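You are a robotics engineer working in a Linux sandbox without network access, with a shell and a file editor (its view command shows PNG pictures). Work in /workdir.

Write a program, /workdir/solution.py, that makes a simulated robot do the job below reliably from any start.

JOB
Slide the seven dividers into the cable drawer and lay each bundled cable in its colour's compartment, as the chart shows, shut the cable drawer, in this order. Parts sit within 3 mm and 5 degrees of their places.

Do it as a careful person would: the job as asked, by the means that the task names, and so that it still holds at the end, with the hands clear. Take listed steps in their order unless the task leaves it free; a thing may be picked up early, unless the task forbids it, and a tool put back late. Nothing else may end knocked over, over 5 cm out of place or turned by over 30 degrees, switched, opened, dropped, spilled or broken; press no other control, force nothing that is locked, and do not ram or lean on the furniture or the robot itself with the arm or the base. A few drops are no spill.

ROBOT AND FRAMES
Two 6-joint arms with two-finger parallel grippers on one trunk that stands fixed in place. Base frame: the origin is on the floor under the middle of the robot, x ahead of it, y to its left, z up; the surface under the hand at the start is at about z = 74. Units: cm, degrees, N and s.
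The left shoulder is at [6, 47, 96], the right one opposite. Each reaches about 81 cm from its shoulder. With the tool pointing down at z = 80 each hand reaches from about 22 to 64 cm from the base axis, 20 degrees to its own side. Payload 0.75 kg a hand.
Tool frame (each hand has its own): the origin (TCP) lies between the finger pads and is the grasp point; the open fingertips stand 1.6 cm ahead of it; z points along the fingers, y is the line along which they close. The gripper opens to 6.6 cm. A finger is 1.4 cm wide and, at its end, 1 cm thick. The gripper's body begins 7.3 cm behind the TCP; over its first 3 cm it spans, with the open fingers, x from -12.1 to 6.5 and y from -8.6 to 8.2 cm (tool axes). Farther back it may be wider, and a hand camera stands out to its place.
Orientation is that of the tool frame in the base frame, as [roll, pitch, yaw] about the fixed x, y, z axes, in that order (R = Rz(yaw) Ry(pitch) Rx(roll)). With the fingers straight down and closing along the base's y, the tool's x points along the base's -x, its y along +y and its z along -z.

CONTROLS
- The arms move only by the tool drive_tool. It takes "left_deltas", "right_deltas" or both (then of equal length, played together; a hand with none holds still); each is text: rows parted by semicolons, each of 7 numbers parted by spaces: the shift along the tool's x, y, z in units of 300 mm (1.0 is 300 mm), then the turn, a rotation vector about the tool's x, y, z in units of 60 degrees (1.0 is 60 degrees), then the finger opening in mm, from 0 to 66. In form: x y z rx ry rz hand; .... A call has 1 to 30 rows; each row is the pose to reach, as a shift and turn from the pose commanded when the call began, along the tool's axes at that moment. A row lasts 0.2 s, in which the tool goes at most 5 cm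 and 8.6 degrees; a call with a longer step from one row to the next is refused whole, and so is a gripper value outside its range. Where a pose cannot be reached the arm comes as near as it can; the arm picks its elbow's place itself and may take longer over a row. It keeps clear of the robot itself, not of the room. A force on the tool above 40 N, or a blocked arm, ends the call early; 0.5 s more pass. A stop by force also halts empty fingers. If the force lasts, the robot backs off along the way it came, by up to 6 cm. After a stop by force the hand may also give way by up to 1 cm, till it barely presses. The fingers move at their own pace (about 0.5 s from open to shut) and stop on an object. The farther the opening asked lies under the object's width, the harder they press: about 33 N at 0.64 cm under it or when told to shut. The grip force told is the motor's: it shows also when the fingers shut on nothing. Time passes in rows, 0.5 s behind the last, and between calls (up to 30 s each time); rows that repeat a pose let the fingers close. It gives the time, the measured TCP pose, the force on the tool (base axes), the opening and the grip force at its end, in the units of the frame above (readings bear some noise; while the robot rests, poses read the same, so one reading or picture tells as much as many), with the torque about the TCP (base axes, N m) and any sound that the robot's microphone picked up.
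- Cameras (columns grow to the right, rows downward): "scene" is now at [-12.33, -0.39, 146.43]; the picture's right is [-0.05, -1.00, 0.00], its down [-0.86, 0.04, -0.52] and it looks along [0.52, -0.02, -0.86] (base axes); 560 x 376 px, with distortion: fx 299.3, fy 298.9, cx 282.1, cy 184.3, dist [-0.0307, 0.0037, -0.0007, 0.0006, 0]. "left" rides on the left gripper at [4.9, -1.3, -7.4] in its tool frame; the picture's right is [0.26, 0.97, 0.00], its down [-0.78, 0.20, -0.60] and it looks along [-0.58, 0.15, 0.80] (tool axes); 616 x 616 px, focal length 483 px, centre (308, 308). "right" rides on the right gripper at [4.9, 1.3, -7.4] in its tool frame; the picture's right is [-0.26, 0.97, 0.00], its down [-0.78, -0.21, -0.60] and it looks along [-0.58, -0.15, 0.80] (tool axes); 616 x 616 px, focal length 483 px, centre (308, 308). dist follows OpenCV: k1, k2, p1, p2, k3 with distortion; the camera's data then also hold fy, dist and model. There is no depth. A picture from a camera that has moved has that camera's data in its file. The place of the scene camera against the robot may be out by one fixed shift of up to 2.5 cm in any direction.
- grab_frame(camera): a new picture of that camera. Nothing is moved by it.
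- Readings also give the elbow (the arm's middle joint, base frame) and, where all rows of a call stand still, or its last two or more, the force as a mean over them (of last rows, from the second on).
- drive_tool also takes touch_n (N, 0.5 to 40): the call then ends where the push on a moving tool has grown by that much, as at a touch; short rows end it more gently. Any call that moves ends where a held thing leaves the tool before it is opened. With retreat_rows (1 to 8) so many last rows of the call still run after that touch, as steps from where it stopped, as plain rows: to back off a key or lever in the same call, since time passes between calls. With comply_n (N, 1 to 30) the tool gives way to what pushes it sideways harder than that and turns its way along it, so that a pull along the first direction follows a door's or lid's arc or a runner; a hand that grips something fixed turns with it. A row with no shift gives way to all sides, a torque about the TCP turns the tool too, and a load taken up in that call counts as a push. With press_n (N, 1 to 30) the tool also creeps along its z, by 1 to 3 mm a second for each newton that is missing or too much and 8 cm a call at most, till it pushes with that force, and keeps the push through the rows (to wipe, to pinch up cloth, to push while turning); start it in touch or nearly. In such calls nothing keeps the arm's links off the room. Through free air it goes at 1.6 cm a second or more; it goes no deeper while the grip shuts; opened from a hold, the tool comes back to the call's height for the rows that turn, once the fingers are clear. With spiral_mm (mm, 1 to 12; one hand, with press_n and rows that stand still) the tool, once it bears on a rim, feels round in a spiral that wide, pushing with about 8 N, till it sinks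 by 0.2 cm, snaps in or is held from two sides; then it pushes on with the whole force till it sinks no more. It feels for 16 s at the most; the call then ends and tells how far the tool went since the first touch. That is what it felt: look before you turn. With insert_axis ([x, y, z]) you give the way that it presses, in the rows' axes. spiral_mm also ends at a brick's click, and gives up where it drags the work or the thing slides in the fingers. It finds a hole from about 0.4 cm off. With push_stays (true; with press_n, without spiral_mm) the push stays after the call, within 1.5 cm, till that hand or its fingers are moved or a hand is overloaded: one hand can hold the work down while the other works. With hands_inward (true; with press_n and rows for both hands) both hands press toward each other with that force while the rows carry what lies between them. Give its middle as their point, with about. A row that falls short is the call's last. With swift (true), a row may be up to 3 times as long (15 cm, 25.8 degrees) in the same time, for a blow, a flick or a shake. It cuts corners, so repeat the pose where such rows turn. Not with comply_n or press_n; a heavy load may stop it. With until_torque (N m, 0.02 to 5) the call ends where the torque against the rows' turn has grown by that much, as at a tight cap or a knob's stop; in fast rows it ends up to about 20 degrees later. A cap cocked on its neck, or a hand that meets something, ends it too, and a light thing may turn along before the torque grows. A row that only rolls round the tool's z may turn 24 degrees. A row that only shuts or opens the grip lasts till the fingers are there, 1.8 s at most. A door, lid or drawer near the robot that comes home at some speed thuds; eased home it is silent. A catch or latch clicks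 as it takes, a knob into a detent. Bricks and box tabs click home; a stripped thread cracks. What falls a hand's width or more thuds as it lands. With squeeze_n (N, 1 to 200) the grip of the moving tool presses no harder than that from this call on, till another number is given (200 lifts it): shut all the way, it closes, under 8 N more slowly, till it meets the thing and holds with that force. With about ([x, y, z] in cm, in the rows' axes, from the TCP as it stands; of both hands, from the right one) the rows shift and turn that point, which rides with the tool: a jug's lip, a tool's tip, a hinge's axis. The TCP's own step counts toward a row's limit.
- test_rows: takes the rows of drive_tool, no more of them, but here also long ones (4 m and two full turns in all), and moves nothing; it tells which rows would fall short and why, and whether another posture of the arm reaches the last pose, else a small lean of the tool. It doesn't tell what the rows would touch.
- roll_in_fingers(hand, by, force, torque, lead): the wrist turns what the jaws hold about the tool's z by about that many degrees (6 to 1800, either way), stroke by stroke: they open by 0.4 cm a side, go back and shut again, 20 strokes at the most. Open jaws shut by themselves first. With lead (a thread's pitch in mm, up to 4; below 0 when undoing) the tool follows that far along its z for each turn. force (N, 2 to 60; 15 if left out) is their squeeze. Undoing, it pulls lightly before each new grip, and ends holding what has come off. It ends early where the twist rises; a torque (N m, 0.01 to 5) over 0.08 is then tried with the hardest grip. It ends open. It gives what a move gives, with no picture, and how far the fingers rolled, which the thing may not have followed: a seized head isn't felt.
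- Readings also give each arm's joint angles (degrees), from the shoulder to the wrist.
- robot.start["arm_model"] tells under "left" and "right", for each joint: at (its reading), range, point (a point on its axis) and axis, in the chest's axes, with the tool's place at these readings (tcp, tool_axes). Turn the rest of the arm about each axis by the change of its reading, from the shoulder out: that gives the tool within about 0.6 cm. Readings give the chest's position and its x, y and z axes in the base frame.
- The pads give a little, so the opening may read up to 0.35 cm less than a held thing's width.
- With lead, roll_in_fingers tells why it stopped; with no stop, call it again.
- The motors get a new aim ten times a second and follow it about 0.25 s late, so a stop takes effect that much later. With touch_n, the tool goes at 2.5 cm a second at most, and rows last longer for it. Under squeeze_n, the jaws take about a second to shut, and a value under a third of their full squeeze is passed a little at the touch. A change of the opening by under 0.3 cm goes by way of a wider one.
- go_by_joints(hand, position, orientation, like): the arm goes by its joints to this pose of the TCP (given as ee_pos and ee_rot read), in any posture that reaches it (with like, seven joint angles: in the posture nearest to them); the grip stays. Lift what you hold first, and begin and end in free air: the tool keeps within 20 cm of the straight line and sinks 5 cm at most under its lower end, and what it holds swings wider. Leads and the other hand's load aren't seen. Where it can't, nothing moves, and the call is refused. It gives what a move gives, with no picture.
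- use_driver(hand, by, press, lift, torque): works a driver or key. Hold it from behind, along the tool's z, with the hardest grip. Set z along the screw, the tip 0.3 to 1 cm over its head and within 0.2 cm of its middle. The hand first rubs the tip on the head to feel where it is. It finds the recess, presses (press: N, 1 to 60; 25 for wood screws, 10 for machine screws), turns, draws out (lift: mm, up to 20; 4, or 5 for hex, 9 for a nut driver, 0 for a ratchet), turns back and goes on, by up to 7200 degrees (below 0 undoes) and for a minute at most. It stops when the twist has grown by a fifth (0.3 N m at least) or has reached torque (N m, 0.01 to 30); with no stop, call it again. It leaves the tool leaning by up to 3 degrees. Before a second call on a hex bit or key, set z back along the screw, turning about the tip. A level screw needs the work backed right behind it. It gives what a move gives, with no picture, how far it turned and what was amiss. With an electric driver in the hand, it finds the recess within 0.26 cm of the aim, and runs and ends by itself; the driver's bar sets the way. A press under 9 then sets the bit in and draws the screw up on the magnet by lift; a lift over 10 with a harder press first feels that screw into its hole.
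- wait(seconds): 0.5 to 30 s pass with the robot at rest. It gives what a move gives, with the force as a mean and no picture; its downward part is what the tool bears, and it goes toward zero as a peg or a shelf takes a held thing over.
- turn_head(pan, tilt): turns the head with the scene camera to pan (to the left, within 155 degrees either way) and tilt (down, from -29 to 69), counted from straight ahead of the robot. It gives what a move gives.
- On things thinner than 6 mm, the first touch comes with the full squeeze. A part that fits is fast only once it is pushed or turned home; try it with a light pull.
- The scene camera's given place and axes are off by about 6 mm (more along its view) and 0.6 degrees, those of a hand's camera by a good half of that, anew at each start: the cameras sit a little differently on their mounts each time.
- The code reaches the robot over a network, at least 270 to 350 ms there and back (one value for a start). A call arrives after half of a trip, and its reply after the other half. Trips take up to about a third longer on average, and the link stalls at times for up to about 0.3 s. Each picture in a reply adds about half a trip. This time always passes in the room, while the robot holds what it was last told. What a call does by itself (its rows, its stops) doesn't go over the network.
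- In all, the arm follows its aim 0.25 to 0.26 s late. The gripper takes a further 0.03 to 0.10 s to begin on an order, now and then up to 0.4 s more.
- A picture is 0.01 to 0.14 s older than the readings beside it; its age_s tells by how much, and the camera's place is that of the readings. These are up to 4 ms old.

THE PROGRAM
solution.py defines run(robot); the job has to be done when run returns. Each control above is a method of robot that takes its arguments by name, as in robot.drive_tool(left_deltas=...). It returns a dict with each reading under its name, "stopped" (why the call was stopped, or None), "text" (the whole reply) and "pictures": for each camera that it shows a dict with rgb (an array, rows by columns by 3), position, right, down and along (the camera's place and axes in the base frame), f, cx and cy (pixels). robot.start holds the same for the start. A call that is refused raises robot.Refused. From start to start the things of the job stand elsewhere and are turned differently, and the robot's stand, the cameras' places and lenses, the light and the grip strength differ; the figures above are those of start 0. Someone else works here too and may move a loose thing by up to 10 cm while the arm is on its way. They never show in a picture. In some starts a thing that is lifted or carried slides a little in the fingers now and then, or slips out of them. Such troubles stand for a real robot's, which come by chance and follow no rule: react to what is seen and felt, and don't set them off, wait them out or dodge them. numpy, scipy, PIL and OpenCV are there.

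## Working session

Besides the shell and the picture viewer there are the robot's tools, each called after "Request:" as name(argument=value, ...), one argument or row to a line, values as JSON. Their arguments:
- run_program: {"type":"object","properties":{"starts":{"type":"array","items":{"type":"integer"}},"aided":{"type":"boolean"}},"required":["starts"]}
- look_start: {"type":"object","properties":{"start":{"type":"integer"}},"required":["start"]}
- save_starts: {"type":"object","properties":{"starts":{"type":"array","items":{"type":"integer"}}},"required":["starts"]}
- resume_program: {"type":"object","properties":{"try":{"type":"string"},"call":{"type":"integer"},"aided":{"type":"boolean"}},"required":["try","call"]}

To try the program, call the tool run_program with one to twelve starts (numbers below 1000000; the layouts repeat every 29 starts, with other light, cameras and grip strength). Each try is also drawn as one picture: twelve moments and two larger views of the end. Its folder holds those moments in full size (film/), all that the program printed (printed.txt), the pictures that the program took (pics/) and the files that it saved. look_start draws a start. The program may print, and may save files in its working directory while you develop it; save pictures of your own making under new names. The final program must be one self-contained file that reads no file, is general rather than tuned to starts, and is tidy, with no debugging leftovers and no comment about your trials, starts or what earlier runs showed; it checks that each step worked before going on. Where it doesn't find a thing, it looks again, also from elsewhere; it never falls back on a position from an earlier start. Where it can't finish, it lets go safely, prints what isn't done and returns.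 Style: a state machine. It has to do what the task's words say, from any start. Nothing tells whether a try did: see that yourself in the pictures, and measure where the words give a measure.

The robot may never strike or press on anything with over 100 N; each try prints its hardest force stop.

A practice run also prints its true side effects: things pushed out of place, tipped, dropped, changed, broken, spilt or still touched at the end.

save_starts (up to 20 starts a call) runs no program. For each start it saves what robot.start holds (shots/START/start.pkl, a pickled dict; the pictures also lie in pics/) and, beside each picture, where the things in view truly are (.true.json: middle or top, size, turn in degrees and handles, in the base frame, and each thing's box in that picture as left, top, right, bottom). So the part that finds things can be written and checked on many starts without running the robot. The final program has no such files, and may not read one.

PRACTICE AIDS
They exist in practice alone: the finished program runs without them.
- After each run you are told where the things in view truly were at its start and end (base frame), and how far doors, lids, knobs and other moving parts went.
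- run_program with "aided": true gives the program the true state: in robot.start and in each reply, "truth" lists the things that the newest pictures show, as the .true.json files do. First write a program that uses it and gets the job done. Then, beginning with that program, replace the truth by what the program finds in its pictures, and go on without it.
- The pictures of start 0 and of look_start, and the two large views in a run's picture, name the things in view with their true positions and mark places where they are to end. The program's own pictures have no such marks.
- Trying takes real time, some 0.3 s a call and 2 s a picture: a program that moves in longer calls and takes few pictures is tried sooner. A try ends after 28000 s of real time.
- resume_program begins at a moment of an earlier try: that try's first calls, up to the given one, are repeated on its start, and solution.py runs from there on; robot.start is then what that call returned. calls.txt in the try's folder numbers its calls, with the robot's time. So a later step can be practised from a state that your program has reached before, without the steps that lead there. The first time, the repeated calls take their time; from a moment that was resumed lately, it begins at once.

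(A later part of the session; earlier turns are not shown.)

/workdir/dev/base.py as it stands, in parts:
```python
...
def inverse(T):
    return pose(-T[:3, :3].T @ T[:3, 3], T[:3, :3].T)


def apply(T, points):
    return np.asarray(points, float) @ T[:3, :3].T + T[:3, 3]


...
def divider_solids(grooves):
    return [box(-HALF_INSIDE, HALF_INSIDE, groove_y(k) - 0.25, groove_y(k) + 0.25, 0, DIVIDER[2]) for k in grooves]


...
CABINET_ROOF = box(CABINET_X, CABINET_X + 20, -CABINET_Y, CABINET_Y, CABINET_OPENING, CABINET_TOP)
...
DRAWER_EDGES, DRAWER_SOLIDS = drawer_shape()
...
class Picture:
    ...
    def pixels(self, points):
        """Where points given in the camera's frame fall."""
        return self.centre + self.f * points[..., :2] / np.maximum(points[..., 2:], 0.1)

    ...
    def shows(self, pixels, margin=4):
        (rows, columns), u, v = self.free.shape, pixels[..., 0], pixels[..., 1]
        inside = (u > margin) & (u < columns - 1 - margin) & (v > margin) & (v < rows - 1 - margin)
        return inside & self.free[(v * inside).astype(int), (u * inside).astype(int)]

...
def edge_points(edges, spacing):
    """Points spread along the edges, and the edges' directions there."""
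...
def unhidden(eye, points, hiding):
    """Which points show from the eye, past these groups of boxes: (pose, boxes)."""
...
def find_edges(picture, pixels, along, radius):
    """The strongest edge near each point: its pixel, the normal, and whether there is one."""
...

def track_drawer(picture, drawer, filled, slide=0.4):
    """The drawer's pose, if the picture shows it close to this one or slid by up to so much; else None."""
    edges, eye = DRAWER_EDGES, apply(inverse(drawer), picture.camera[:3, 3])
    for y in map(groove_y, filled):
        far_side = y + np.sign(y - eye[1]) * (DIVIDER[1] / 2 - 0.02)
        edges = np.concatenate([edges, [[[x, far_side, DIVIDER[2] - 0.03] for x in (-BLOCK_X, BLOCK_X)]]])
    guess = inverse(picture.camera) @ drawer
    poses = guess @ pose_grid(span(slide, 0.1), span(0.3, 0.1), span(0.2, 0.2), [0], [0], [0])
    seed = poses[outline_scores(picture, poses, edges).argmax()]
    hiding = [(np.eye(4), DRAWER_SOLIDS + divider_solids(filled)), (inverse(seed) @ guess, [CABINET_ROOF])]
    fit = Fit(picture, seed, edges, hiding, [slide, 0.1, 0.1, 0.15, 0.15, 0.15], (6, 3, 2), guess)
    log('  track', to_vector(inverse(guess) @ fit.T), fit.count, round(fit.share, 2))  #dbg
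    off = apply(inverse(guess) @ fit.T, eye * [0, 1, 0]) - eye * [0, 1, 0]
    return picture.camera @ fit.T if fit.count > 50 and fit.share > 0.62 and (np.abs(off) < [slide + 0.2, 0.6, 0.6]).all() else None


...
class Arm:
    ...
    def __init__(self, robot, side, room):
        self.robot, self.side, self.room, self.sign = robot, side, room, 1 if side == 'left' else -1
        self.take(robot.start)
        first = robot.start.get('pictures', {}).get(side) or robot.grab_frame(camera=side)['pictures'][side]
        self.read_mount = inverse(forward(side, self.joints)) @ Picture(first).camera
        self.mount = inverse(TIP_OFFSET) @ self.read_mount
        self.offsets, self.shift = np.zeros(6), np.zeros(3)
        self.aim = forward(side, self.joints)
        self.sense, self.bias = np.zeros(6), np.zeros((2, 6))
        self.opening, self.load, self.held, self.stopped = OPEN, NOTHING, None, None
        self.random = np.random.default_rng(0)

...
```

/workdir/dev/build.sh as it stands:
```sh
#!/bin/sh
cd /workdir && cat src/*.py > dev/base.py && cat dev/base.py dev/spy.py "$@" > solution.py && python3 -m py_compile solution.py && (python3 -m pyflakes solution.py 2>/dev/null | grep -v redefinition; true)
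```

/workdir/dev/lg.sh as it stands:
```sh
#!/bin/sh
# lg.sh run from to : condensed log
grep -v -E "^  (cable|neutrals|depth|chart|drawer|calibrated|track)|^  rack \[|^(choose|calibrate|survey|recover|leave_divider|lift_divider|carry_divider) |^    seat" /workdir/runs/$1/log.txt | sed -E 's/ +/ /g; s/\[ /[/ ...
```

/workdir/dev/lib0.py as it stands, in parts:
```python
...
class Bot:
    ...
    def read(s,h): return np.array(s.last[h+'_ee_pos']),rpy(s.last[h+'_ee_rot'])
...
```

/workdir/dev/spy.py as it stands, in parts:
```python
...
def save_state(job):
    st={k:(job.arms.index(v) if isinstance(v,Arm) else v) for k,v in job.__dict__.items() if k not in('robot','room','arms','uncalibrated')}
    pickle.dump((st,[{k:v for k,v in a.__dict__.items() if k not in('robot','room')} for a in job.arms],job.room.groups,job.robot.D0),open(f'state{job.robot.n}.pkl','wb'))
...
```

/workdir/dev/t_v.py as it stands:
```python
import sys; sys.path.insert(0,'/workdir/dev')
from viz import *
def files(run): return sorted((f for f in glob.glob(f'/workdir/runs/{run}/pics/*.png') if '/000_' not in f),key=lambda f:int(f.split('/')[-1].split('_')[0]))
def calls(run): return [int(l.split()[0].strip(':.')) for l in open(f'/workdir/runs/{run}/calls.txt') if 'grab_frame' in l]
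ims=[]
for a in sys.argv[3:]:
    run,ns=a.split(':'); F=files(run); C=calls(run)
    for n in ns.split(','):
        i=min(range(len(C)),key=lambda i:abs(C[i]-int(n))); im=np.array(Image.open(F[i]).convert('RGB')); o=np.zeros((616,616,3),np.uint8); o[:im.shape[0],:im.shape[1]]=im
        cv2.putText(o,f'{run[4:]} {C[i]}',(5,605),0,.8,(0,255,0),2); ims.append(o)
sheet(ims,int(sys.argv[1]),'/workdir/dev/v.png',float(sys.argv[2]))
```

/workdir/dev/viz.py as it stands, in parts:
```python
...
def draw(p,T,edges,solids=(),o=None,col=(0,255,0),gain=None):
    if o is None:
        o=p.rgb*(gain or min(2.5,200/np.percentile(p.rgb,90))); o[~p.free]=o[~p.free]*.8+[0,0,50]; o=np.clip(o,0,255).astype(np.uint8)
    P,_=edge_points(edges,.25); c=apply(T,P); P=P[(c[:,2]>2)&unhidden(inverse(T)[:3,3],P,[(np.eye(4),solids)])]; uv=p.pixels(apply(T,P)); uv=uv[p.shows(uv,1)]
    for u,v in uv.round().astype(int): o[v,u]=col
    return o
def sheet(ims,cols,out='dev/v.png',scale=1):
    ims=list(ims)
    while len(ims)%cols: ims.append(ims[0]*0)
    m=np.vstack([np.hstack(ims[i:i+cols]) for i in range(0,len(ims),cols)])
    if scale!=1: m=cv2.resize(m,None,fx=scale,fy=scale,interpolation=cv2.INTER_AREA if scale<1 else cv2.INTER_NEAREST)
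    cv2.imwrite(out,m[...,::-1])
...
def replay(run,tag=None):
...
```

```bash
cd /workdir && python3 - <<'E'
s=open('dev/spy.py').read()
s=s.replace("if k not in('robot','room','arms','uncalibrated')}","if k not in('robot','room','arms','uncalibrated','gentle_grips')}")
open('dev/spy.py','w').write(s)
E
dev/lg.sh 026_start13 1 2000 150 | grep -v -E "^ (held|hand |felt|guess|rack)" | head -150
```

```text
take_divider 29 72.4
 take 33 [0.13 0.01 0.04 -1.75 -0.16 0.01] 354 0.84 true [0.12 0.05 -0.04 -0.3]
 gap 0.29 0.4 True
fit_divider 40 107.6
 sight 42 [-8.49 -0.16 6.91] [6.41 -0.13 6.8] True true [-1.1 -0.1 6.7 0. 0.2] F [1.7 3.5 3.8]
 sight 44 [-7.08 -0.06 6.86] [7.82 -0.03 6.87] True true [0.2 0. 6.7 0. 0.1] F [-14.1 -20.7 1.6]
 sight 46 [-7.54 -0.32 4.39] [7.36 -0.36 4.35] True true [0. -0.3 4.2 -1. 0.3] F [-5. -7.3 3.9]
 sight 48 [-7.05 0.21 5.43] [7.85 0.26 5.4] True true [0.4 0.2 5.3 0. 0.1] F [-2.7 -1. 1.9]
 sight 50 [-7.3 -0.25 4.14] [7.6 -0.27 4.11] True true [0.1 -0.2 4.1 0. 0.3] F [16.1 22.3 -5.3]
 sight 52 [-7.09 -0.22 5.4] [7.81 -0.23 5.21] True true [0.3 -0.2 5.2 0. 0.4] F [0.4 1.1 -6.9]
 sight 54 [-7.35 -0.24 4.59] [7.55 -0.27 4.52] True true [0.1 -0.2 4.5 0. 0.3] F [18.2 25.3 -6.7]
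 sight 56 [-7.16 0.25 5.27] [7.74 0.31 5.14] True true [0.2 0.3 5.1 0. 0.3] F [-14.7 -19.8 1.6]
 sight 58 [-7.37 -0.17 5.] [7.53 -0.1 4.71] True true [0. -0.1 4.7 0. 0.4] F [16.4 23.5 -6.3]
 sight 60 [-7.22 -0.22 4.86] [7.68 -0.25 4.67] True true [0.1 -0.2 4.6 0. 0.2] F [4.1 6.7 2.9]
 sight 62 [-7.29 -0.05 4.89] [7.61 -0.03 4.76] True true [0. 0. 4.6 0. 0.1] F [-7.1 -10.3 1.9]
 sight 64 [-8.43 0.18 3.07] [6.4 0.15 1.66] False true [-0.1 0. 2.6 0. 0.1] F [2.1 1.7 4.8]
check_divider 67 146.1
 DIVIDER 1 right [1.24 2.03] true [0.4 0. 1.5 0. 0.7]
 DIVIDER 1 right [1.13 2.04] true [0.4 0. 1.5 0. 0.7]
 take 73 [0.06 0.15 0.05 -1.45 0.72 -0.31] 257 0.69 true [-0.05 -0.22 -0.32 0.25]
 gap 0.27 0.4 False
check_divider 80 168.0
 DIVIDER 1 right [-0.06 0.01] true [0.3 0. 0. 0. 0.]
take_divider 82 170.3
 take 86 [0.03 -0.07 0.02 -0.97 -0.11 0.84] 249 0.8 true [0.14 0.01 -0.02 -0.13]
 gap 0.28 0.4 True
fit_divider 91 199.8
 sight 93 [-8.88 -0.5 7.06] [6.02 -0.57 6.88] True true [0.3 6. 0. 0. 0.] F [-6.7 -7.4 1.2]
 sight 95 [-7.33 0.01 6.75] [7.57 0.07 6.65] True true [0.3 6. 0. 0. 0.] F [-14.1 -15.6 -0.1]
 sight 97 [-7.39 -0.14 4.98] [7.51 -0.24 4.73] True true [0.3 -0.2 4.7 -1. 0.3] F [0.9 1.5 3.7]
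 sight 99 [-7.56 0.2 4.78] [7.34 0.03 4.65] True true [0.3 -0.1 4.5 -1. 0.3] F [1.4 2.2 5.2]
 sight 101 [-7.43 0.2 4.55] [7.47 0.03 4.3] True true [0.3 0.1 4.2 -1. 0.4] F [-7.2 -4.2 2.5]
 sight 103 [-7.4 -0.08 4.6] [7.49 0.04 4.31] True true [0.3 0. 4.3 0. 0.5] F [16. 19. -5.6]
 sight 105 [-7.56 -0.03 2.46] [7.34 -0.01 2.79] False true [0.2 -0.1 2.4 0. 0.3] F [-2.4 -2.6 4.9]
check_divider 108 223.1
 DIVIDER 2 right [0.07 0.09] true [0.3 0. 0. 0. 0.]
take_divider 110 225.2
 take 114 [0.02 -0.07 0.07 -1.52 -0.08 0.59] 261 0.88 true [0.21 0. -0.07 0.13]
 gap 0.29 0.4 True
fit_divider 119 248.7
 sight 121 [-8.8 0.06 7.16] [6.1 0.14 7.11] True true [0.3 6. 0. 0. 0.] F [-11.2 -10.2 1.3]
 sight 123 [-7.27 -0.11 6.74] [7.63 -0.11 6.67] True true [0.3 6. 0. 0. 0.] F [-12.3 -11. 2.5]
 sight 125 [-7.57 -0. 4.81] [7.33 -0.01 4.71] True true [0.3 -0.2 4.5 0. 0.4] F [-2.2 -2.7 2.2]
 sight 127 [-7.65 0.08 2.6] [7.25 0.11 2.51] False true [0.2 0. 2.3 0. 0.3] F [2. 3.2 4.8]
check_divider 130 266.7
 DIVIDER 3 right [0.03 0.1] true [0.3 0. 0. 0. 0.]
take_divider 132 268.9
 take 136 [0.17 -0.17 0.07 -2.54 0.22 1.49] 337 0.82 true [0.13 -0.01 -0.07 0.23]
 gap 0.28 0.4 True
fit_divider 143 292.6
 sight 145 [-8.86 -0.29 7.4] [6.04 -0.23 7.25] True true [0.3 6. 0. 0. 0.] F [-10.9 -8.8 1.]
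 sight 147 [-7.31 -0.33 6.6] [7.59 -0.32 6.39] True true [0.3 6. 0. 0. 0.] F [-10.8 -7.5 1.8]
 sight 149 [-7.46 -0.31 4.87] [7.43 -0.32 4.52] True true [0.3 -0.3 4.5 0. 0.5] F [1. 0.4 4.1]
 sight 151 [-7.43 -0.2 4.51] [7.46 -0.13 4.24] True true [0.2 -0.2 4.1 0. 0.5] F [2.9 1.7 4.2]
 sight 153 [-7.3 -0.01 5.16] [7.6 -0.02 5.04] True true [0.3 0. 4.9 0. 0.3] F [0.9 -0.1 -6.9]
 sight 155 [-7.47 -0.03 2.59] [7.42 0.02 2.91] False true [0.2 0. 2.5 0. 0.2] F [3.8 3.3 4.7]
check_divider 158 316.1
 DIVIDER 4 right [0.03 0.06] true [0.2 0. 0. 0. 0.]
take_divider 160 318.4
 take 164 [0.18 -0.16 0.13 -1.94 -0.07 1.13] 327 0.79 true [0.24 -0.03 -0.13 0.58]
 gap 0.28 0.4 True
fit_divider 171 341.4
 sight 173 [-8.73 -0.4 6.93] [6.17 -0.43 6.91] True true [0.2 6. 0. 0. 0.] F [-9.3 -5.7 2.3]
 sight 175 [-7.25 -0.48 6.6] [7.65 -0.47 6.44] True true [0.2 6. 0. 0. 0.] F [-14.5 -8. 3.]
 sight 177 [-7.24 -0.06 6.52] [7.66 -0.39 6.41] True true [0.2 6. 0. 0. 0.] F [-11.1 -4.1 5.1]
 sight 179 [-7.68 -0.06 4.97] [7.22 -0.06 4.73] True true [0.3 -0.3 4.5 0. 0.4] F [0.8 2.1 4.6]
 sight 181 [-7.35 0.19 2.85] [7.49 -0.13 4.12] False true [0.4 -0.2 3.1 -1. 1.] F [-6.8 -0.2 14.]
 sight 183 [-7.4 0.1 4.15] [7.46 0.02 5.24] True true [0.3 -0.2 4.4 0. 0.8] F [0. 0.2 -9.6]
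 sight 185 [-7.32 0.31 2.83] [7.51 0.12 4.27] False true [0.4 0. 3.3 -1. 1.2] F [-7.5 -1.4 15.]
 sight 187 [-7.55 0.23 3.9] [7.27 0.18 5.46] True true [0.3 -0.1 4.3 0. 1.2] F [-1. -0.4 -9.7]
 sight 189 [-7.5 0.47 4.38] [7.4 0.47 4.53] True true [0.4 0.4 4.1 0. 0.1] F [-18.6 -8.3 3.3]
 sight 191 [-7.47 0.43 4.33] [7.43 0.57 4.23] False true [0.3 0.4 4. 1. 0.3] F [-17.5 -7.1 3.]
 sight 193 [-7.74 -0.02 5.] [7.16 0.24 4.69] True true [0.3 -0.1 4.5 1. 0.4] F [-0.5 0.9 -8.8]
 sight 195 [-7.49 0.13 4.82] [7.41 0.12 4.64] True true [0.4 0. 4.5 0. 0.4] F [-12.8 -3.6 5.6]
 sight 197 [-7.51 0.15 4.78] [7.39 0.13 4.59] True true [0.3 0.1 4.4 0. 0.4] F [-12. -1. 5.9]
 sight 199 [-7.46 0.12 4.55] [7.44 0.29 4.65] True true [0.4 0. 4.2 1. 0.1] F [-3.9 2.2 7.]
 sight 201 [-7.71 -0.32 4.28] [7.19 -0.13 3.95] False true [0.3 -0.4 3.8 1. 0.4] F [-18.2 -7. 2.1]
 sight 203 [-7.81 -0.05 5.19] [7.08 -0.12 4.66] False true [0.3 -0.3 4.5 0. 0.6] F [2.1 2.8 -8.1]
 sight 205 [-7.21 0.19 2.8] [7.65 0.06 3.81] False true [0.4 -0.1 2.9 0. 0.9] F [-11.4 1.2 16.3]
 sight 207 [-7.4 -0.13 4.24] [7.49 -0.11 4.79] False true [0.4 -0.3 4.1 0. 0.4] F [-1.7 2. -8.5]
 sight 209 [-7.34 -0.32 3.83] [7.56 -0.52 3.96] False true [0.4 -0.6 3.6 -1. 0.] F [-14.7 -3.8 23.4]
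 sight 211 [-7.3 -0.55 4.49] [7.6 -0.66 4.57] False true [0.4 -0.8 4.2 0. 0.1] F [-1.2 1.5 -9.4]
 sight 213 [-7.48 0.3 4.35] [7.41 -0.1 4.25] False true [0.3 -0.1 3.8 -2. 0.4] F [-10.2 -3.9 3.3]
 sight 215 [-7.6 0.06 4.7] [7.29 -0.01 4.28] False true [0.3 -0.2 4. 0. 0.6] F [-0.6 3. -7.2]
 sight 217 [-7.46 0.53 4.3] [7.43 0.31 4.13] False true [0.3 0.2 3.7 -1. 0.4] F [-6.6 -1.9 5.8]
 sight 219 [-7.69 0.04 4.56] [7.21 0.22 4.12] False true [0.3 -0.1 3.9 1. 0.6] F [-1.3 2. -10.3]
 sight 221 [-7.52 0.46 5.05] [7.38 0.34 4.71] False true [0.3 0.2 4.4 0. 0.5] F [11.9 7.3 -7.1]
 sight 223 [-7.55 0.32 4.9] [7.34 0.39 4.69] False true [0.3 0.1 4.4 0. 0.3] F [9.9 7.9 -5.2]
 sight 225 [-7.42 0.25 2.86] [7.46 0.25 3.66] False true [0.4 0. 2.9 0. 0.7] F [-1.7 1.4 9.4]
 sight 227 [-7.25 0.24 4.43] [7.63 0.31 5.15] False true [0.3 0. 4.4 0. 0.5] F [-0.8 -0.1 -8.7]
 sight 229 [-7.28 0.17 4.68] [7.62 0.32 4.72] False true [0.4 0. 4.3 1. 0.2] F [-18. -6.4 1.8]
 sight 231 [-7.23 0.15 4.43] [7.67 0.31 4.65] False true [0.4 0. 4.2 0. 0.1] F [-19.4 -7. 2.7]
SETBACK fit_divider the divider does not enter its groove 232
hand_over 239 438.7
 pass right [37.93 0. 86.] [-90. 20. 0.] [48.03 35.76 120.29 -24.06 -62.66 118.62]
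 take 244 [0.37 0.57 -0.44 -0.53 10.59 -1.32] 363 0.77 true [-0.17 -0.5 0.14 -83.78]
 take 246 [0.05 -0.42 0.22 1.46 0.57 0.75] 278 0.82 true [-0.26 -0.17 -0.08 -83.14]
 gap 0.26 0.4 False
fit_divider 255 493.9
 sight 257 [-9.49 -0.14 6.93] [5.4 -0.26 6.66] True true [0.3 -6. 0. 0. 0.] F [-14.4 15.5 0.2]
 sight 259 [-7.5 -0.23 6.53] [7.4 -0.21 6.26] True true [0.3 -6. 0. 0. 0.] F [-16.8 17.8 0.7]
 sight 261 [-7.44 -0.16 6.31] [7.46 -0.15 6.08] True true [0.3 -6. 0. 0. 0.] F [19.9 -19.9 -4.7]
 sight 263 [-7.5 -0.3 5.34] [7.4 -0.34 5.14] True true [0.4 -0.2 5.1 0. 0.2] F [2.5 -2.8 4.3]
 sight 265 [-7.51 -0.2 5.03] [7.39 -0.28 4.86] True true [0.3 -0.2 4.8 0. 0.3] F [1.6 -2.7 4.3]
 sight 267 [-7.52 -0.11 4.89] [7.38 -0.18 4.67] True true [0.3 -0.1 4.6 0. 0.4] F [-2.7 1.3 3.6]
 sight 269 [-7.72 -0.08 4.5] [7.18 -0.08 4.38] True true [0.3 0. 4.3 0. 0.3] F [0.8 -2.9 4.2]
 sight 271 [-7.74 -0.02 2.58] [7.16 -0.05 2.36] False true [0.3 0. 2.2 0. 0.4] F [-4. 2.2 5.5]
check_divider 274 522.5
 DIVIDER 0 left [-0.01 0.] true [0.3 0. 0. 0. 0.]
take_divider 276 524.6
 take 281 [0.16 0.05 -0. -1.28 0.41 0.8] 362 0.93 true [0.08 -0.05 0. -0.08]
 gap 0.27 0.4 True
fit_divider 287 550.8
 sight 289 [-9.03 0.05 7.61] [5.87 0.14 7.67] True true [0.3 6. 0. 0. 0.] F [-7.9 -6.6 1.8]
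 sight 291 [-7.32 -0.37 6.57] [7.57 -0.39 6.44] True true [0.3 6. 0. 0. 0.] F [-9.9 -5. 3.]
 sight 293 [-7.33 -0.2 4.82] [7.56 -0.27 4.67] True true [0.3 -0.2 4.6 0. 0.3] F [1.7 0.5 4.1]
 sight 295 [-7.4 -0.17 4.68] [7.5 -0.18 4.5] True true [0.3 -0.2 4.5 0. 0.3] F [-9.9 -6. 2.4]
 sight 297 [-7.74 0.42 4.79] [7.16 0.15 4.67] True true [0.3 0. 4.3 -1. 0.3] F [-6.3 -1.1 4.1]
 sight 299 [-7.64 0.67 4.37] [7.26 0.41 4.5] True true [0.4 0.2 4.1 -1. 0.2] F [-14.9 -3.4 5.6]
 sight 301 [-7.61 -0.15 4.51] [7.29 0.22 4.28] True true [0.3 -0.1 4.1 1. 0.5] F [-4.6 -0.5 -7.1]
 sight 303 [-7.81 0.22 4.84] [7.09 0.37 4.61] True true [0.3 0. 4.2 1. 0.5] F [-4.4 -0.3 -6.1]
 sight 305 [-7.6 0.6 4.3] [7.3 0.42 4.59] True true [0.4 0.2 4. 0. 0.1] F [-21.6 -6. 6.9]
 sight 307 [-7.7 0.33 4.75] [7.2 0.41 4.44] True true [0.3 0. 4.2 1. 0.5] F [-9.7 -0.3 -5.2]
 sight 309 [-7.61 0.54 4.27] [7.29 0.45 4.45] True true [0.4 0.1 4. 0. 0.] F [-23.6 -6.3 5.9]
 sight 311 [-7.59 0.05 4.71] [7.31 0.25 4.39] True true [0.3 0. 4.2 1. 0.5] F [-13.1 -1.5 -7.1]
 sight 313 [-7.58 0.36 4.13] [7.31 0.43 4.53] True true [0.4 0.1 3.9 1. 0.1] F [-8.7 2.5 7.8]
 sight 315 [-7.73 0.29 4.74] [7.17 0.4 4.41] True true [0.3 0. 4.2 1. 0.5] F [-24.4 -7.1 2.5]
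 sight 317 [-7.66 0.39 4.43] [7.24 0.41 4.35] True true [0.4 0.1 4. 0. 0.2] F [-23. -2.7 5.5]
 sight 319 [-7.71 0.01 4.73] [7.18 0.32 4.27] True true [0.3 -0.1 4.1 2. 0.5] F [-18.1 -1.4 -6.8]
 sight 321 [-7.59 -0.11 4.18] [7.31 0.27 4.26] True true [0.4 -0.2 3.9 2. 0.] F [-10.2 3.4 6.3]
 sight 323 [-7.65 -0.15 4.49] [7.25 0.16 4.27] True true [0.3 -0.3 4. 2. 0.4] F [-22.7 -3.8 0.1]
 sight 325 [-7.59 -0.13 4.73] [7.31 0.03 4.32] True true [0.3 -0.3 4.2 1. 0.5] F [-12.2 2.8 -8.6]
 sight 327 [-7.42 0.31 2.84] [7.46 0.24 3.67] False true None F [-4.6 -0.9 9.8]
 sight 329 [-7.57 0.6 4.66] [7.33 0.51 4.75] True true None F [-2.4 -0.7 -12.]
 sight 331 [-7.45 0.38 4.77] [7.45 0.47 4.67] True true None F [-14.3 3.2 -5.2]
 sight 333 [-7.37 0.17 4.68] [7.52 0.4 4.48] True true None F [-26. -3.2 4.5]
 sight 335 [-7.37 -0.2 4.34] [7.52 0.36 4.26] True true None F [-14. 2.6 6.3]
 sight 337 [-7.6 0.65 5.28] [7.29 0.31 5.11] True true [0.4 0.2 4.7 -1. 0.4] F [-4.6 -0.5 -7.9]
 sight 339 [-7.65 -0.06 5.34] [7.24 0.27 4.91] True true [0.4 -0.2 4.8 2. 0.4] F [1. 11.3 -1.1]
 sight 341 [-7.26 -0.44 4.71] [7.63 0.06 4.65] True true [0.4 -0.4 4.6 2. 0.2] F [-13.2 4.7 8.7]
 sight 343 [-7.37 0.19 4.8] [7.53 -0.05 4.76] True true [0.4 0. 4.5 -1. 0.1] F [-14.7 -7.1 1.1]
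 sight 345 [-7.38 -0.29 4.76] [7.52 -0.1 4.56] True true [0.4 -0.3 4.5 1. 0.2] F [0.4 11.2 -2.9]
 sight 347 [-7.44 0.12 2.7] [7.45 0.05 2.95] False true [0.4 -0.1 2.5 0. 0.2] F [-2.3 0.2 4.7]
check_divider 350 634.5
 DIVIDER 5 right None true None
 DIVIDER 5 right [-0.27 -0.27] true None
take_divider 354 639.2
 take 358 [-0.1 0.03 0.86 -1.68 0.34 1.24] 77 0.89 true None
SETBACK take_divider no divider is where it was expected 358
take_divider 364 661.1
```

```bash
cd /workdir && awk '/^fit_divider 40 /,/^take_divider 82/' runs/026_start13/log.txt | sed -E 's/ +/ /g' | cut -c1-120 | tail -22; awk '/^fit_divider 171 /,/sight 187/' runs/026_start13/log.txt | sed -E 's/ +/ /g' | cut -c1-120; python3 dev/t_v.py 3 0.75 026_start13:62,64,179,181,299,358
```

```text
 held [-0. 0. -0. -0.02 -0.07 -0.03] 191 1.0
 sight 62 [-7.29 -0.05 4.89] [ 7.61 -0.03 4.76] True true [0. 0. 4.6 0. 0.1] F [ -7.1 -10.3 1.9]
 held [ 0.55 0.16 -0.47 -0.38 5.33 1.02] 115 0.66
 sight 64 [-8.43 0.18 3.07] [6.4 0.15 1.66] False true [-0.1 0. 2.6 0. 0.1] F [2.1 1.7 4.8]
leave_divider 65 141.3
check_divider 67 146.1
 track [ 0.42 0.07 0.13 -0.01 0.02 0.06] 199 0.99
 seat 1 [-7.42 11.98 1.24] [ 7.46 11.98 2.03] 160 1.0
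 DIVIDER 1 right [1.24 2.03] true [0.4 0. 1.5 0. 0.7]
 track [0.39 0.08 0.15 0.02 0. 0.07] 199 0.98
 seat 1 [-7.38 12.01 1.13] [ 7.49 11.98 2.04] 290 0.99
 DIVIDER 1 right [1.13 2.04] true [0.4 0. 1.5 0. 0.7]
 take 73 [ 0.06 0.15 0.05 -1.45 0.72 -0.31] 257 0.69 true [-0.05 -0.22 -0.32 0.25]
 hand [-0.26 0.01 -0.12 0.13 0.06 -0.11]
 gap 0.27 0.4 False
leave_divider 78 164.4
check_divider 80 168.0
 track [0.26 0.05 0.14 0.02 0.01 0.07] 199 1.0
 seat 1 [-7.45 12.03 -0.06] [ 7.45 12. 0.01] 159 0.98
 DIVIDER 1 right [-0.06 0.01] true [0.3 0. 0. 0. 0. ]
choose 82 170.3
take_divider 82 170.3
fit_divider 171 341.4
 track [ 0.17 0.08 0.01 0.03 -0.15 -0. ] 191 0.9
 track [ 0.17 0.08 0.01 0.04 -0.13 -0. ] 191 0.9
 held [-0.07 -0.03 0.14 -0.38 -0.63 0.1 ] 155 1.0
 sight 173 [-8.73 -0.4 6.93] [ 6.17 -0.43 6.91] True true [0.2 6. 0. 0. 0. ] F [-9.3 -5.7 2.3]
 track [-0. -0. -0.02 -0.02 -0.1 -0.02] 182 0.87
 held [ 0.02 0.02 -0.07 0.21 -0.02 -0.08] 155 0.99
 sight 175 [-7.25 -0.48 6.6 ] [ 7.65 -0.47 6.44] True true [0.2 6. 0. 0. 0. ] F [-14.5 -8. 3. ]
 track [ 0. -0.01 -0.01 0.03 -0.02 0.03] 172 0.83
 held [-0.01 0. -0.02 0.39 -0.16 0.13] 148 0.97
 sight 177 [-7.24 -0.06 6.52] [ 7.66 -0.39 6.41] True true [0.2 6. 0. 0. 0. ] F [-11.1 -4.1 5.1]
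 track [ 0.15 -0.15 -0.01 0.08 0.19 0.09] 132 0.82
 held [ 0.05 0.04 -0.18 0.1 0.29 -0.51] 151 0.99
 sight 179 [-7.68 -0.06 4.97] [ 7.22 -0.06 4.73] True true [ 0.3 -0.3 4.5 0. 0.4] F [0.8 2.1 4.6]
 held [-0.07 -0. -0.04 0.66 -4.91 0.24] 135 0.99
 sight 181 [-7.35 0.19 2.85] [ 7.49 -0.13 4.12] False true [ 0.4 -0.2 3.1 -1. 1. ] F [-6.8 -0.2 14. ]
 track [ 0.01 -0.04 -0.01 0.04 0.07 0.08] 118 0.8
 held [-0.03 -0.02 0.15 -1.06 0.49 -0.01] 140 1.0
 sight 183 [-7.4 0.1 4.15] [7.46 0.02 5.24] True true [ 0.3 -0.2 4.4 0. 0.8] F [ 0. 0.2 -9.6]
 held [ 0.02 -0.02 -0.01 0.72 -5.29 0. ] 129 0.99
 sight 185 [-7.32 0.31 2.83] [7.51 0.12 4.27] False true [ 0.4 0. 3.3 -1. 1.2] F [-7.5 -1.4 15. ]
 track [ 0.13 0. 0.03 0.05 -0.01 0.11] 105 0.94
 held [-0.03 0.01 -0.02 -0.62 -0.97 -0.02] 127 1.0
 sight 187 [-7.55 0.23 3.9 ] [7.27 0.18 5.46] True true [ 0.3 -0.1 4.3 0. 1.2] F [-1. -0.4 -9.7]
```

View /workdir/dev/v.png

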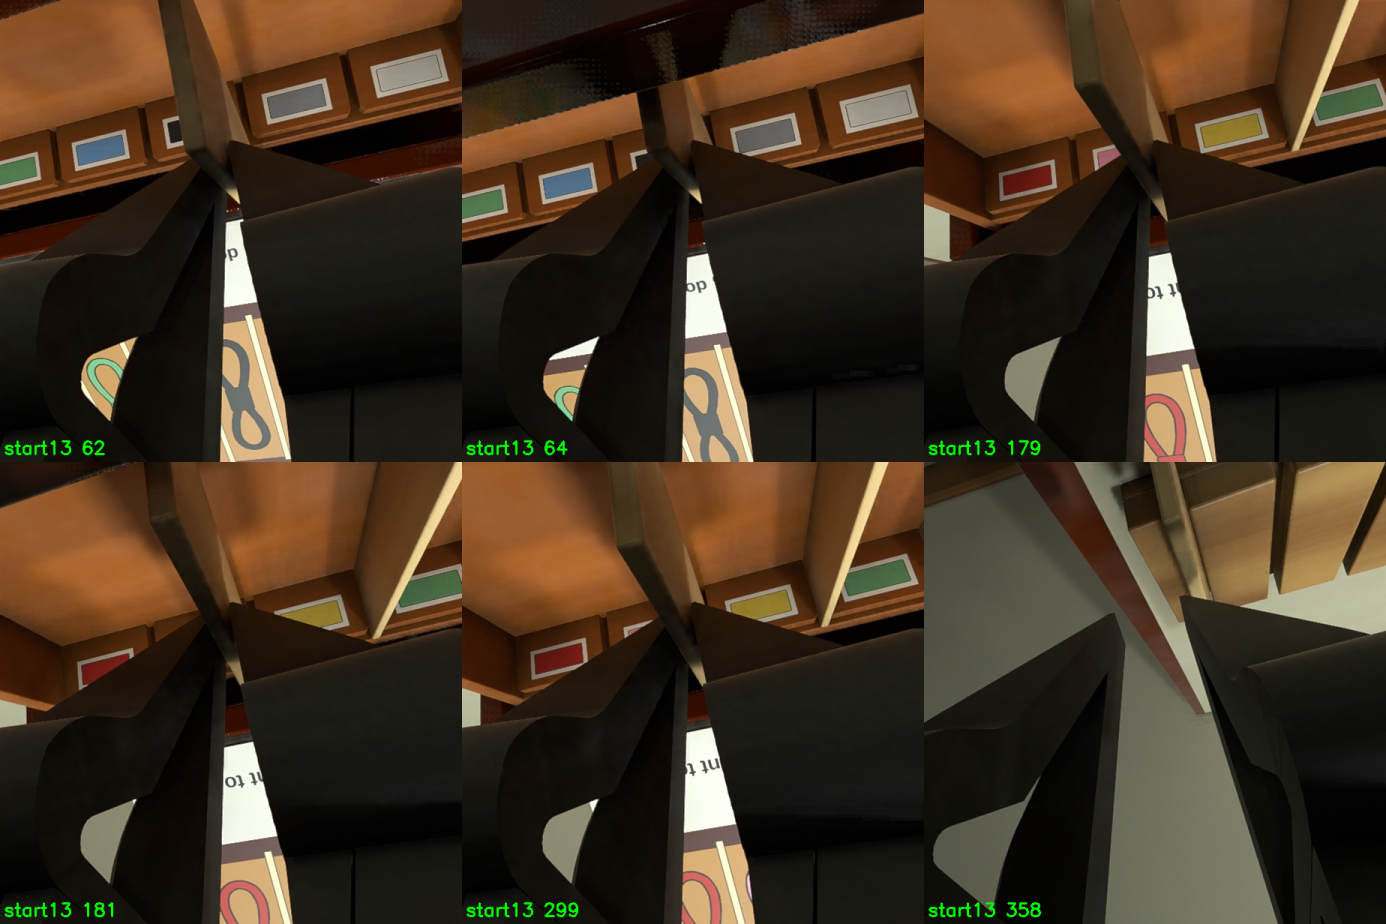

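```bash
cd /workdir && sed -n 60,150p src/d_vision.py; cat > dev/t_g.py <<'E'
from viz import *
import base
base.log=print
def calls(run): return [int(l.split()[0].strip(':.')) for l in open(f'/workdir/runs/{run}/calls.txt') if 'grab_frame' in l]
run='026_start13'; C=calls(run); ims=[]
for t,a,k in replay(run,'track_drawer'):
    n=C[a[0].index]
    if n in (177,179,183,187,297,299):
        p=a[0]; T=track_drawer(*a,**k); print(n,a[1][:3,3],T[:3,3],a[2])
        o=draw(p,inverse(p.camera)@T,DRAWER_EDGES,DRAWER_SOLIDS); ims.append(o[:330])
sheet(ims,2,'/workdir/dev/v.png',1.3)
E
cd dev; python3 t_g.py
```

```text
    """Points spread along the edges, and the edges' directions there."""
    lengths = np.linalg.norm(edges[:, 1] - edges[:, 0], axis=1)
    counts = np.maximum(3, lengths / spacing).astype(int)
    which = np.repeat(np.arange(len(edges)), counts)
    part = np.concatenate([np.arange(1, n + 1) / (n + 1) for n in counts])[:, None]
    start, along = edges[which, 0], edges[which, 1] - edges[which, 0]
    return start + part * along, along / lengths[which, None]


def unhidden(eye, points, hiding):
    """Which points show from the eye, past these groups of boxes: (pose, boxes)."""
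    shown = np.ones(len(points), bool)
    for T, solids in ((T, np.array(solids)) for T, solids in hiding if len(solids)):
        start = apply(inverse(T), eye)
        rays = (apply(inverse(T), points) - start)[:, None] + 1e-9
        a, b = (solids[:, 0] + 0.02 - start) / rays, (solids[:, 1] - 0.02 - start) / rays
        enter, leave = np.minimum(a, b).max(2), np.maximum(a, b).min(2)
        shown &= ~((enter < leave) & (enter < 1) & (leave > 0)).any(1)
    return shown


def edge_strength(picture, pixels, along, radius):
    """Colour contrast across each point's edge, at offsets of up to `radius` pixels."""
    normals = along[:, ::-1] * [1, -1]
    offsets = np.arange(-radius - 1, radius + 1.01, 0.25)
    line = pixels[:, None] + offsets[:, None] * normals[:, None]
    values = sum(sample(picture.rgb, line + k * along[:, None]) for k in (-3, -1.5, 0, 1.5, 3)) / 5
    values /= values.mean(1, keepdims=True) + 15
    return np.linalg.norm(values[:, 4:] - values[:, :-4], axis=2), offsets[2:-2], normals


def find_edges(picture, pixels, along, radius):
    """The strongest edge near each point: its pixel, the normal, and whether there is one."""
    strength, offsets, normals = edge_strength(picture, pixels, along, radius)
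    peaks = np.zeros_like(strength)
    inner = strength[:, 2:-2]
    peaks[:, 2:-2] = inner * (inner >= strength[:, 1:-3]) * (inner >= strength[:, 3:-1])
    best = np.clip((peaks / (1 + (offsets / radius) ** 2)).argmax(1), 2, len(offsets) - 3)
    before, at, after = (strength[np.arange(len(best)), best + k] for k in (-2, 0, 2))
    shift = offsets[best] + np.clip(0.25 * (before - after) / (before - 2 * at + after - 1e-6), -0.3, 0.3)
    return pixels + shift[:, None] * normals, normals, peaks[np.arange(len(best)), best] > 0.035


def adjust(picture, T, points, pixels, normals, prior, weight, noise):
    """Move T (thing to camera) so that the points fall on the pixels, as measured along the normals."""
    for _ in range(5):
        seen = apply(T, points)
        errors = ((picture.pixels(seen) - pixels) * normals).sum(1)
        slope = np.c_[normals, -(normals * seen[:, :2]).sum(1) / seen[:, 2]] * picture.f / seen[:, 2:] @ T[:3, :3]
        J = np.c_[slope, np.radians(np.cross(points, slope))]
        trust = J.T / (noise ** 2 + errors ** 2)
        information = trust @ J + weight
        T = T @ from_vector(-np.linalg.solve(information, trust @ errors + weight @ to_vector(inverse(prior) @ T)))
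    return T, errors, information


class Fit:
    """A thing's pose in the camera's frame, refined until its edges lie on those of the picture.

    `hiding` lists groups of boxes, with their poses in the thing's frame, that may hide some of the edges."""

    def __init__(self, picture, T, edges, hiding, spread, radii, prior=None, spacing=0.4):
        prior = T if prior is None else prior
        weight = np.diag(1 / np.square(spread)) if np.ndim(spread) == 1 else np.linalg.inv(spread)
        points, directions = edge_points(edges, spacing)
        self.T, self.count, self.share, self.covariance = T, 0, 0.0, np.linalg.inv(weight)
        for radius in radii:
            pixels = picture.pixels(apply(self.T, points))
            use = picture.shows(pixels) & (apply(self.T, points)[:, 2] > 2)
            use[use] = unhidden(inverse(self.T)[:3, 3], points[use], hiding)
            if use.sum() < 8:
                return
            along = picture.pixels(apply(self.T, points[use] + 0.01 * directions[use])) - pixels[use]
            along /= np.linalg.norm(along, axis=1, keepdims=True) + 1e-12
            found, normals, ok = find_edges(picture, pixels[use], along, radius)
            self.T, errors, information = adjust(picture, self.T, points[use][ok], found[ok], normals[ok],
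                                                 prior, weight, max(0.5, radius / 4))
            self.count = int((np.abs(errors) < 0.8).sum())
            self.share, self.covariance = self.count / use.sum(), np.linalg.inv(information)


def fit_mount(pictures, mount, gap):
    """The camera's pose on the hand, corrected by where the open fingers stand dark in all the pictures."""
    shadow = copy.copy(pictures[0])
    shadow.rgb = np.minimum(np.max([p.rgb.max(2) for p in pictures], axis=0), 130)[..., None].repeat(3, 2)
    shadow.free = np.ones_like(shadow.free)
    edges = np.concatenate([finger_points(FINGER_OUTLINE, side, gap) for side in (-1, 1)])
    fit = Fit(shadow, inverse(mount), edges, [], [0.5, 0.5, 0.3, 0.3, 0.3, 0.3], (45, 20, 8, 3, 2), spacing=0.08)
    return inverse(fit.T) if fit.share > 0.5 else None


  track [ 0.   -0.01 -0.01  0.03 -0.02  0.03] 172 0.83
177 [ 59.1  -11.4   75.79] [ 59.11 -11.41  75.78] [1, 2, 3, 4]
  track [ 0.15 -0.15 -0.01  0.08  0.19  0.09] 132 0.82
179 [ 59.11 -11.41  75.78] [ 59.25 -11.57  75.77] [1, 2, 3, 4]
  track [ 0.01 -0.04 -0.01  0.04  0.07  0.08] 118 0.8
183 [ 59.25 -11.57  75.77] [ 59.26 -11.61  75.76] [1, 2, 3, 4]
  track [ 0.13  0.    0.03  0.05 -0.01  0.11] 105 0.94
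187 [ 59.26 -11.61  75.76] [ 59.39 -11.6   75.79] [1, 2, 3, 4]
  track [ 0.16 -0.19 -0.05  0.1   0.14  0.08] 122 0.84
297 [ 59.2  -11.41  75.78] [ 59.36 -11.6   75.74] [1, 2, 3, 4, 0]
  track [-0.04 -0.04  0.01  0.09  0.04  0.17] 110 0.87
299 [ 59.36 -11.6   75.74] [ 59.32 -11.64  75.74] [1, 2, 3, 4, 0]
```

View /workdir/dev/v.png

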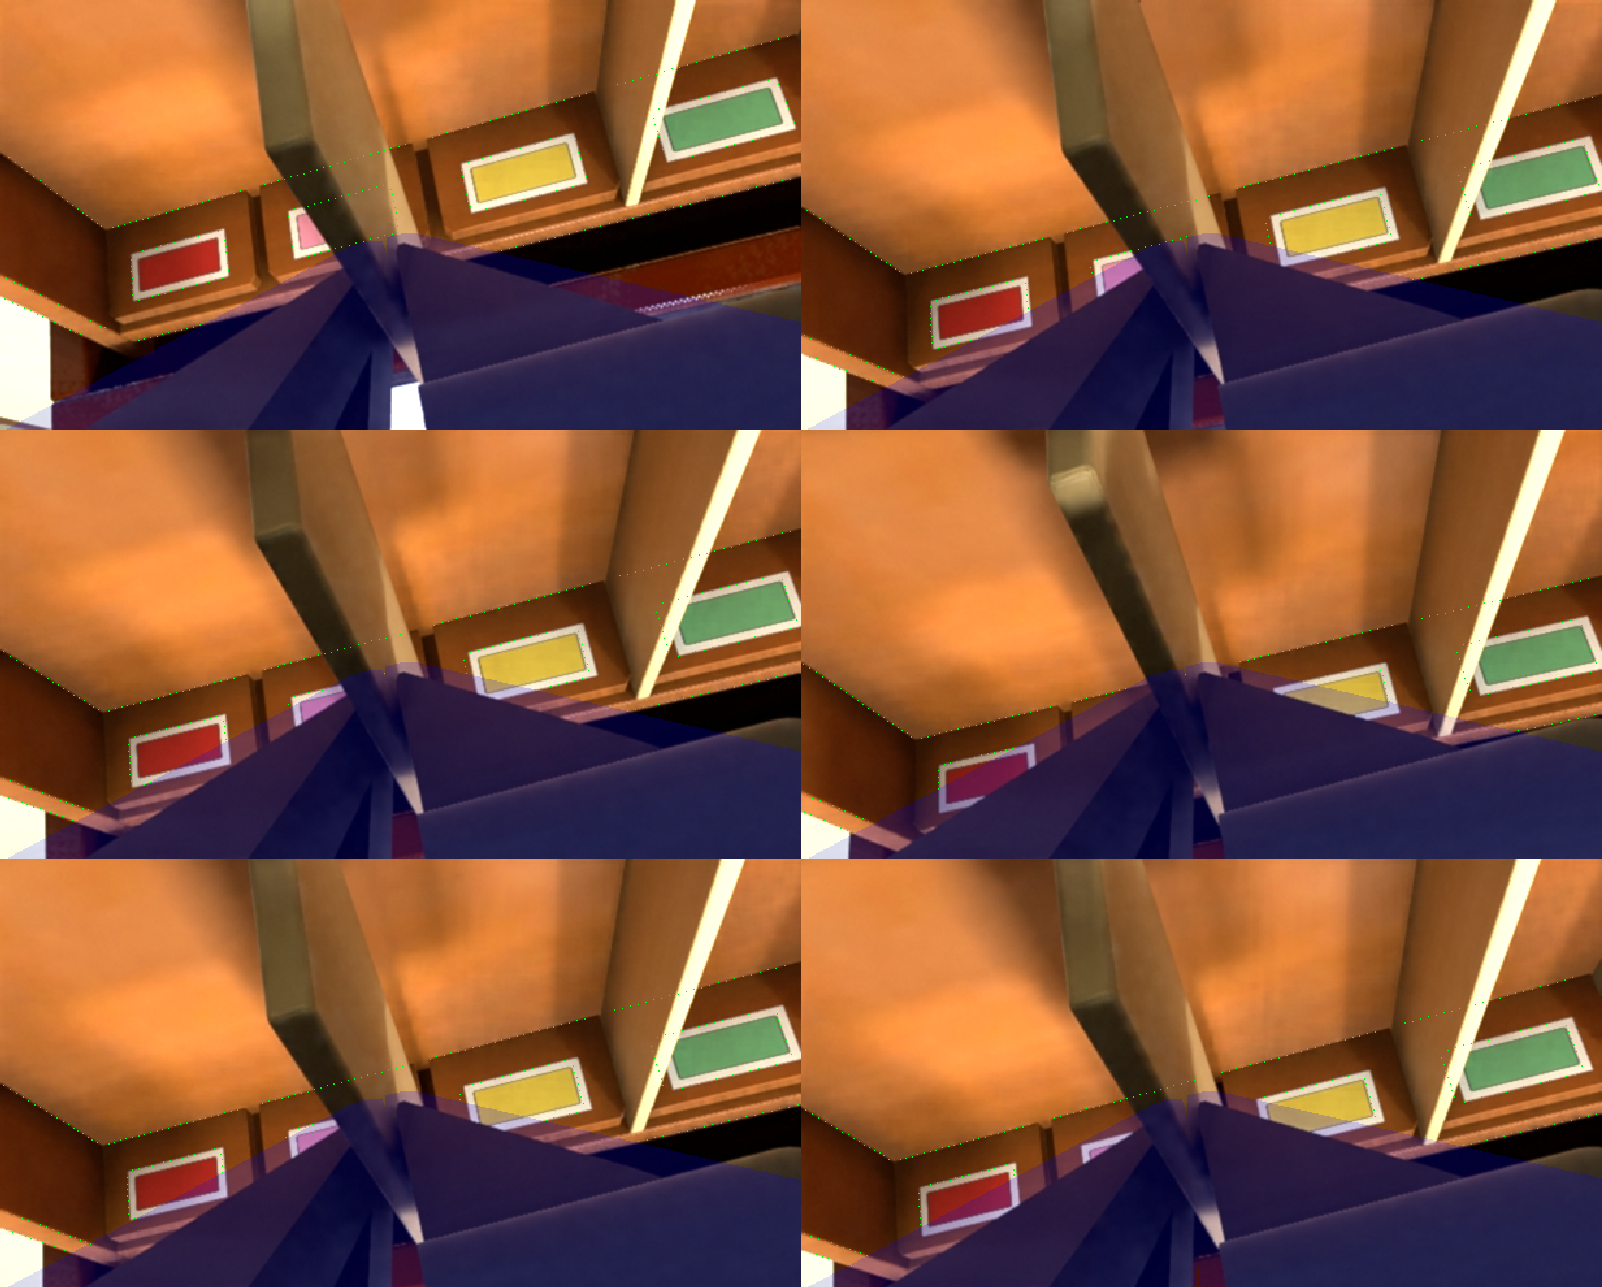

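```bash
cd /workdir && cat > dev/t_g.py <<'E'
from viz import *
import base
base.log=print
def calls(run): return [int(l.split()[0].strip(':.')) for l in open(f'/workdir/runs/{run}/calls.txt') if 'grab_frame' in l]
run='026_start13'; C=calls(run); ims=[]
for t,a,k in replay(run,'track_drawer'):
    n=C[a[0].index]
    if n in (177,179):
        p=a[0]; T=track_drawer(*a,**k); eye=apply(inverse(T),p.camera[:3,3]); print(n,eye)
        edges=DRAWER_EDGES
        for y in map(groove_y,a[2]):
            fs=y+np.sign(y-eye[1])*.18; edges=np.concatenate([edges,[[[x,fs,3.97] for x in (-7,7)]]])
        for name,W in (('prior',a[1]),('fit',T)):
            G=inverse(p.camera)@W; out=[]
            for e in edges:
                P,d=edge_points(e[None],.4); px=p.pixels(apply(G,P)); use=p.shows(px)&(apply(G,P)[:,2]>2); use[use]=unhidden(eye,P[use],[(np.eye(4),DRAWER_SOLIDS+divider_solids(a[2])+[CABINET_ROOF])])
                if use.sum()<1: continue
                al=p.pixels(apply(G,P[use]+.01*d[use]))-px[use]; al/=np.linalg.norm(al,axis=1,keepdims=True); f,nr,ok=find_edges(p,px[use],al,5); r=((f-px[use])*nr).sum(1)
                out.append(f'{e.mean(0).round(1)} {"xyz"[np.abs(e[1]-e[0]).argmax()]} n{use.sum()} {np.median(r):.1f}±{r.std():.1f}')
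            print(name,' | '.join(out).replace('  ',' '))
E
cd dev; python3 t_g.py
```

```text
  track [ 0.   -0.01 -0.01  0.03 -0.02  0.03] 172 0.83
177 [-11.07 -10.84  13.73]
prior [ 7. -1.2 2.2] z n4 -0.2±0.0 | [ 7. -3.  3.2] y n9 -0.2±0.0 | [ 7. -4.8 2.2] z n2 -0.1±0.1 | [ 7. -3.  1.3] y n8 0.2±0.0 | [ 7. -7.2 2.2] z n4 -0.1±0.0 | [ 7. -9.  3.2] y n9 -0.2±0.0 | [ 7. -10.8  2.2] z n4 -0.1±0.0 | [ 7. -9.  1.3] y n9 0.2±0.0 | [ 7. -13.2  2.2] z n4 -3.0±0.2 | [ 7. -15.  3.2] y n9 -0.2±2.0 | [ 7. -16.8  2.2] z n4 -0.1±0.0 | [ 7. -15.  1.3] y n9 0.3±2.0 | [ 7. -19.2  2.2] z n4 0.0±0.0 | [ 7. -21.  3.2] y n9 -0.3±0.0 | [ 7. -22.8  2.2] z n4 -0.2±0.1 | [ 7. -21.  1.3] y n9 0.3±0.0 | [ 7. -3. 0.] y n8 -0.0±0.0 | [ 7. -9. 0.] y n13 0.0±0.0 | [ 7. -15.  0.] y n13 0.1±1.5 | [ 7. -21.  0.] y n13 0.1±0.0 | [ -0.3 -23.8  4. ] x n11 0.3±0.2 | [ -0.3 -24.8  4. ] x n8 0.3±0.2 | [ 0. -23.8  0. ] x n11 -0.2±0.1 | [8.3 0. 4. ] y n30 0.0±0.1
fit [ 7. -1.2 2.2] z n4 0.1±0.0 | [ 7. -3.  3.2] y n9 -0.1±0.0 | [ 7. -4.8 2.2] z n2 -0.4±0.1 | [ 7. -3.  1.3] y n8 0.1±0.0 | [ 7. -7.2 2.2] z n4 0.2±0.0 | [ 7. -9.  3.2] y n9 -0.1±0.0 | [ 7. -10.8  2.2] z n4 -0.3±0.0 | [ 7. -9.  1.3] y n9 0.1±0.0 | [ 7. -13.2  2.2] z n4 -2.8±0.2 | [ 7. -15.  3.2] y n9 -0.1±2.0 | [ 7. -16.8  2.2] z n4 -0.2±0.0 | [ 7. -15.  1.3] y n9 0.1±2.0 | [ 7. -19.2  2.2] z n4 0.1±0.1 | [ 7. -21.  3.2] y n9 -0.1±0.0 | [ 7. -22.8  2.2] z n4 -0.2±0.1 | [ 7. -21.  1.3] y n9 0.2±0.0 | [ 7. -3. 0.] y n8 -0.1±0.0 | [ 7. -9. 0.] y n13 -0.1±0.0 | [ 7. -15.  0.] y n13 -0.0±1.5 | [ 7. -21.  0.] y n13 -0.0±0.0 | [ -0.3 -23.8  4. ] x n11 0.2±0.2 | [ -0.3 -24.8  4. ] x n8 0.1±0.2 | [ 0. -23.8  0. ] x n11 -0.3±0.1 | [8.3 0. 4. ] y n30 -0.1±0.1
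  track [ 0.15 -0.15 -0.01  0.08  0.19  0.09] 132 0.82
179 [-11.33 -10.88  12.06]
prior [ 7. -1.2 2.2] z n1 0.6±0.0 | [ 7. -3.  3.2] y n8 1.0±0.0 | [ 7. -4.8 2.2] z n1 -0.9±0.0 | [ 7. -3.  1.3] y n8 -1.0±0.2 | [ 7. -7.2 2.2] z n4 0.5±0.0 | [ 7. -9.  3.2] y n6 1.0±0.0 | [ 7. -10.8  2.2] z n3 -0.7±0.0 | [ 7. -9.  1.3] y n9 -1.0±0.0 | [ 7. -16.8  2.2] z n1 -0.5±0.0 | [ 7. -15.  1.3] y n9 -0.9±2.5 | [ 7. -19.2  2.2] z n3 0.3±0.1 | [ 7. -21.  3.2] y n5 0.9±0.0 | [ 7. -22.8  2.2] z n4 -0.3±0.1 | [ 7. -21.  1.3] y n9 -0.9±0.0 | [ 7. -3. 0.] y n7 -1.3±0.1 | [ 7. -9. 0.] y n13 -1.2±0.1 | [ 7. -15.  0.] y n13 -0.7±1.9 | [ 7. -21.  0.] y n13 -1.1±0.0 | [ -0.3 -23.8  4. ] x n10 -0.8±0.2 | [ -0.3 -24.8  4. ] x n8 -1.0±0.2 | [ 0. -23.8  0. ] x n11 -1.1±0.1 | [8.3 0. 4. ] y n14 -1.4±0.0
fit [ 7. -1.2 2.2] z n3 -0.2±0.0 | [ 7. -3.  3.2] y n9 0.0±0.1 | [ 7. -4.8 2.2] z n1 0.0±0.0 | [ 7. -3.  1.3] y n8 0.2±1.4 | [ 7. -7.2 2.2] z n4 -1.3±0.0 | [ 7. -9.  3.2] y n6 0.1±0.0 | [ 7. -10.8  2.2] z n2 -4.3±0.1 | [ 7. -9.  1.3] y n9 0.2±0.0 | [ 7. -16.8  2.2] z n1 -2.5±0.0 | [ 7. -15.  1.3] y n8 0.1±1.9 | [ 7. -19.2  2.2] z n3 1.6±0.1 | [ 7. -21.  3.2] y n4 0.3±0.0 | [ 7. -22.8  2.2] z n4 -0.7±0.1 | [ 7. -21.  1.3] y n9 0.0±0.0 | [ 7. -3. 0.] y n7 0.2±0.6 | [ 7. -9. 0.] y n13 0.1±0.0 | [ 7. -15.  0.] y n13 0.1±1.0 | [ 7. -21.  0.] y n13 0.0±0.0 | [ -0.3 -23.8  4. ] x n11 -0.1±0.2 | [ -0.3 -24.8  4. ] x n8 -0.5±0.3 | [ 0. -23.8  0. ] x n11 0.3±0.1 | [8.3 0. 4. ] y n14 -0.8±0.0
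```

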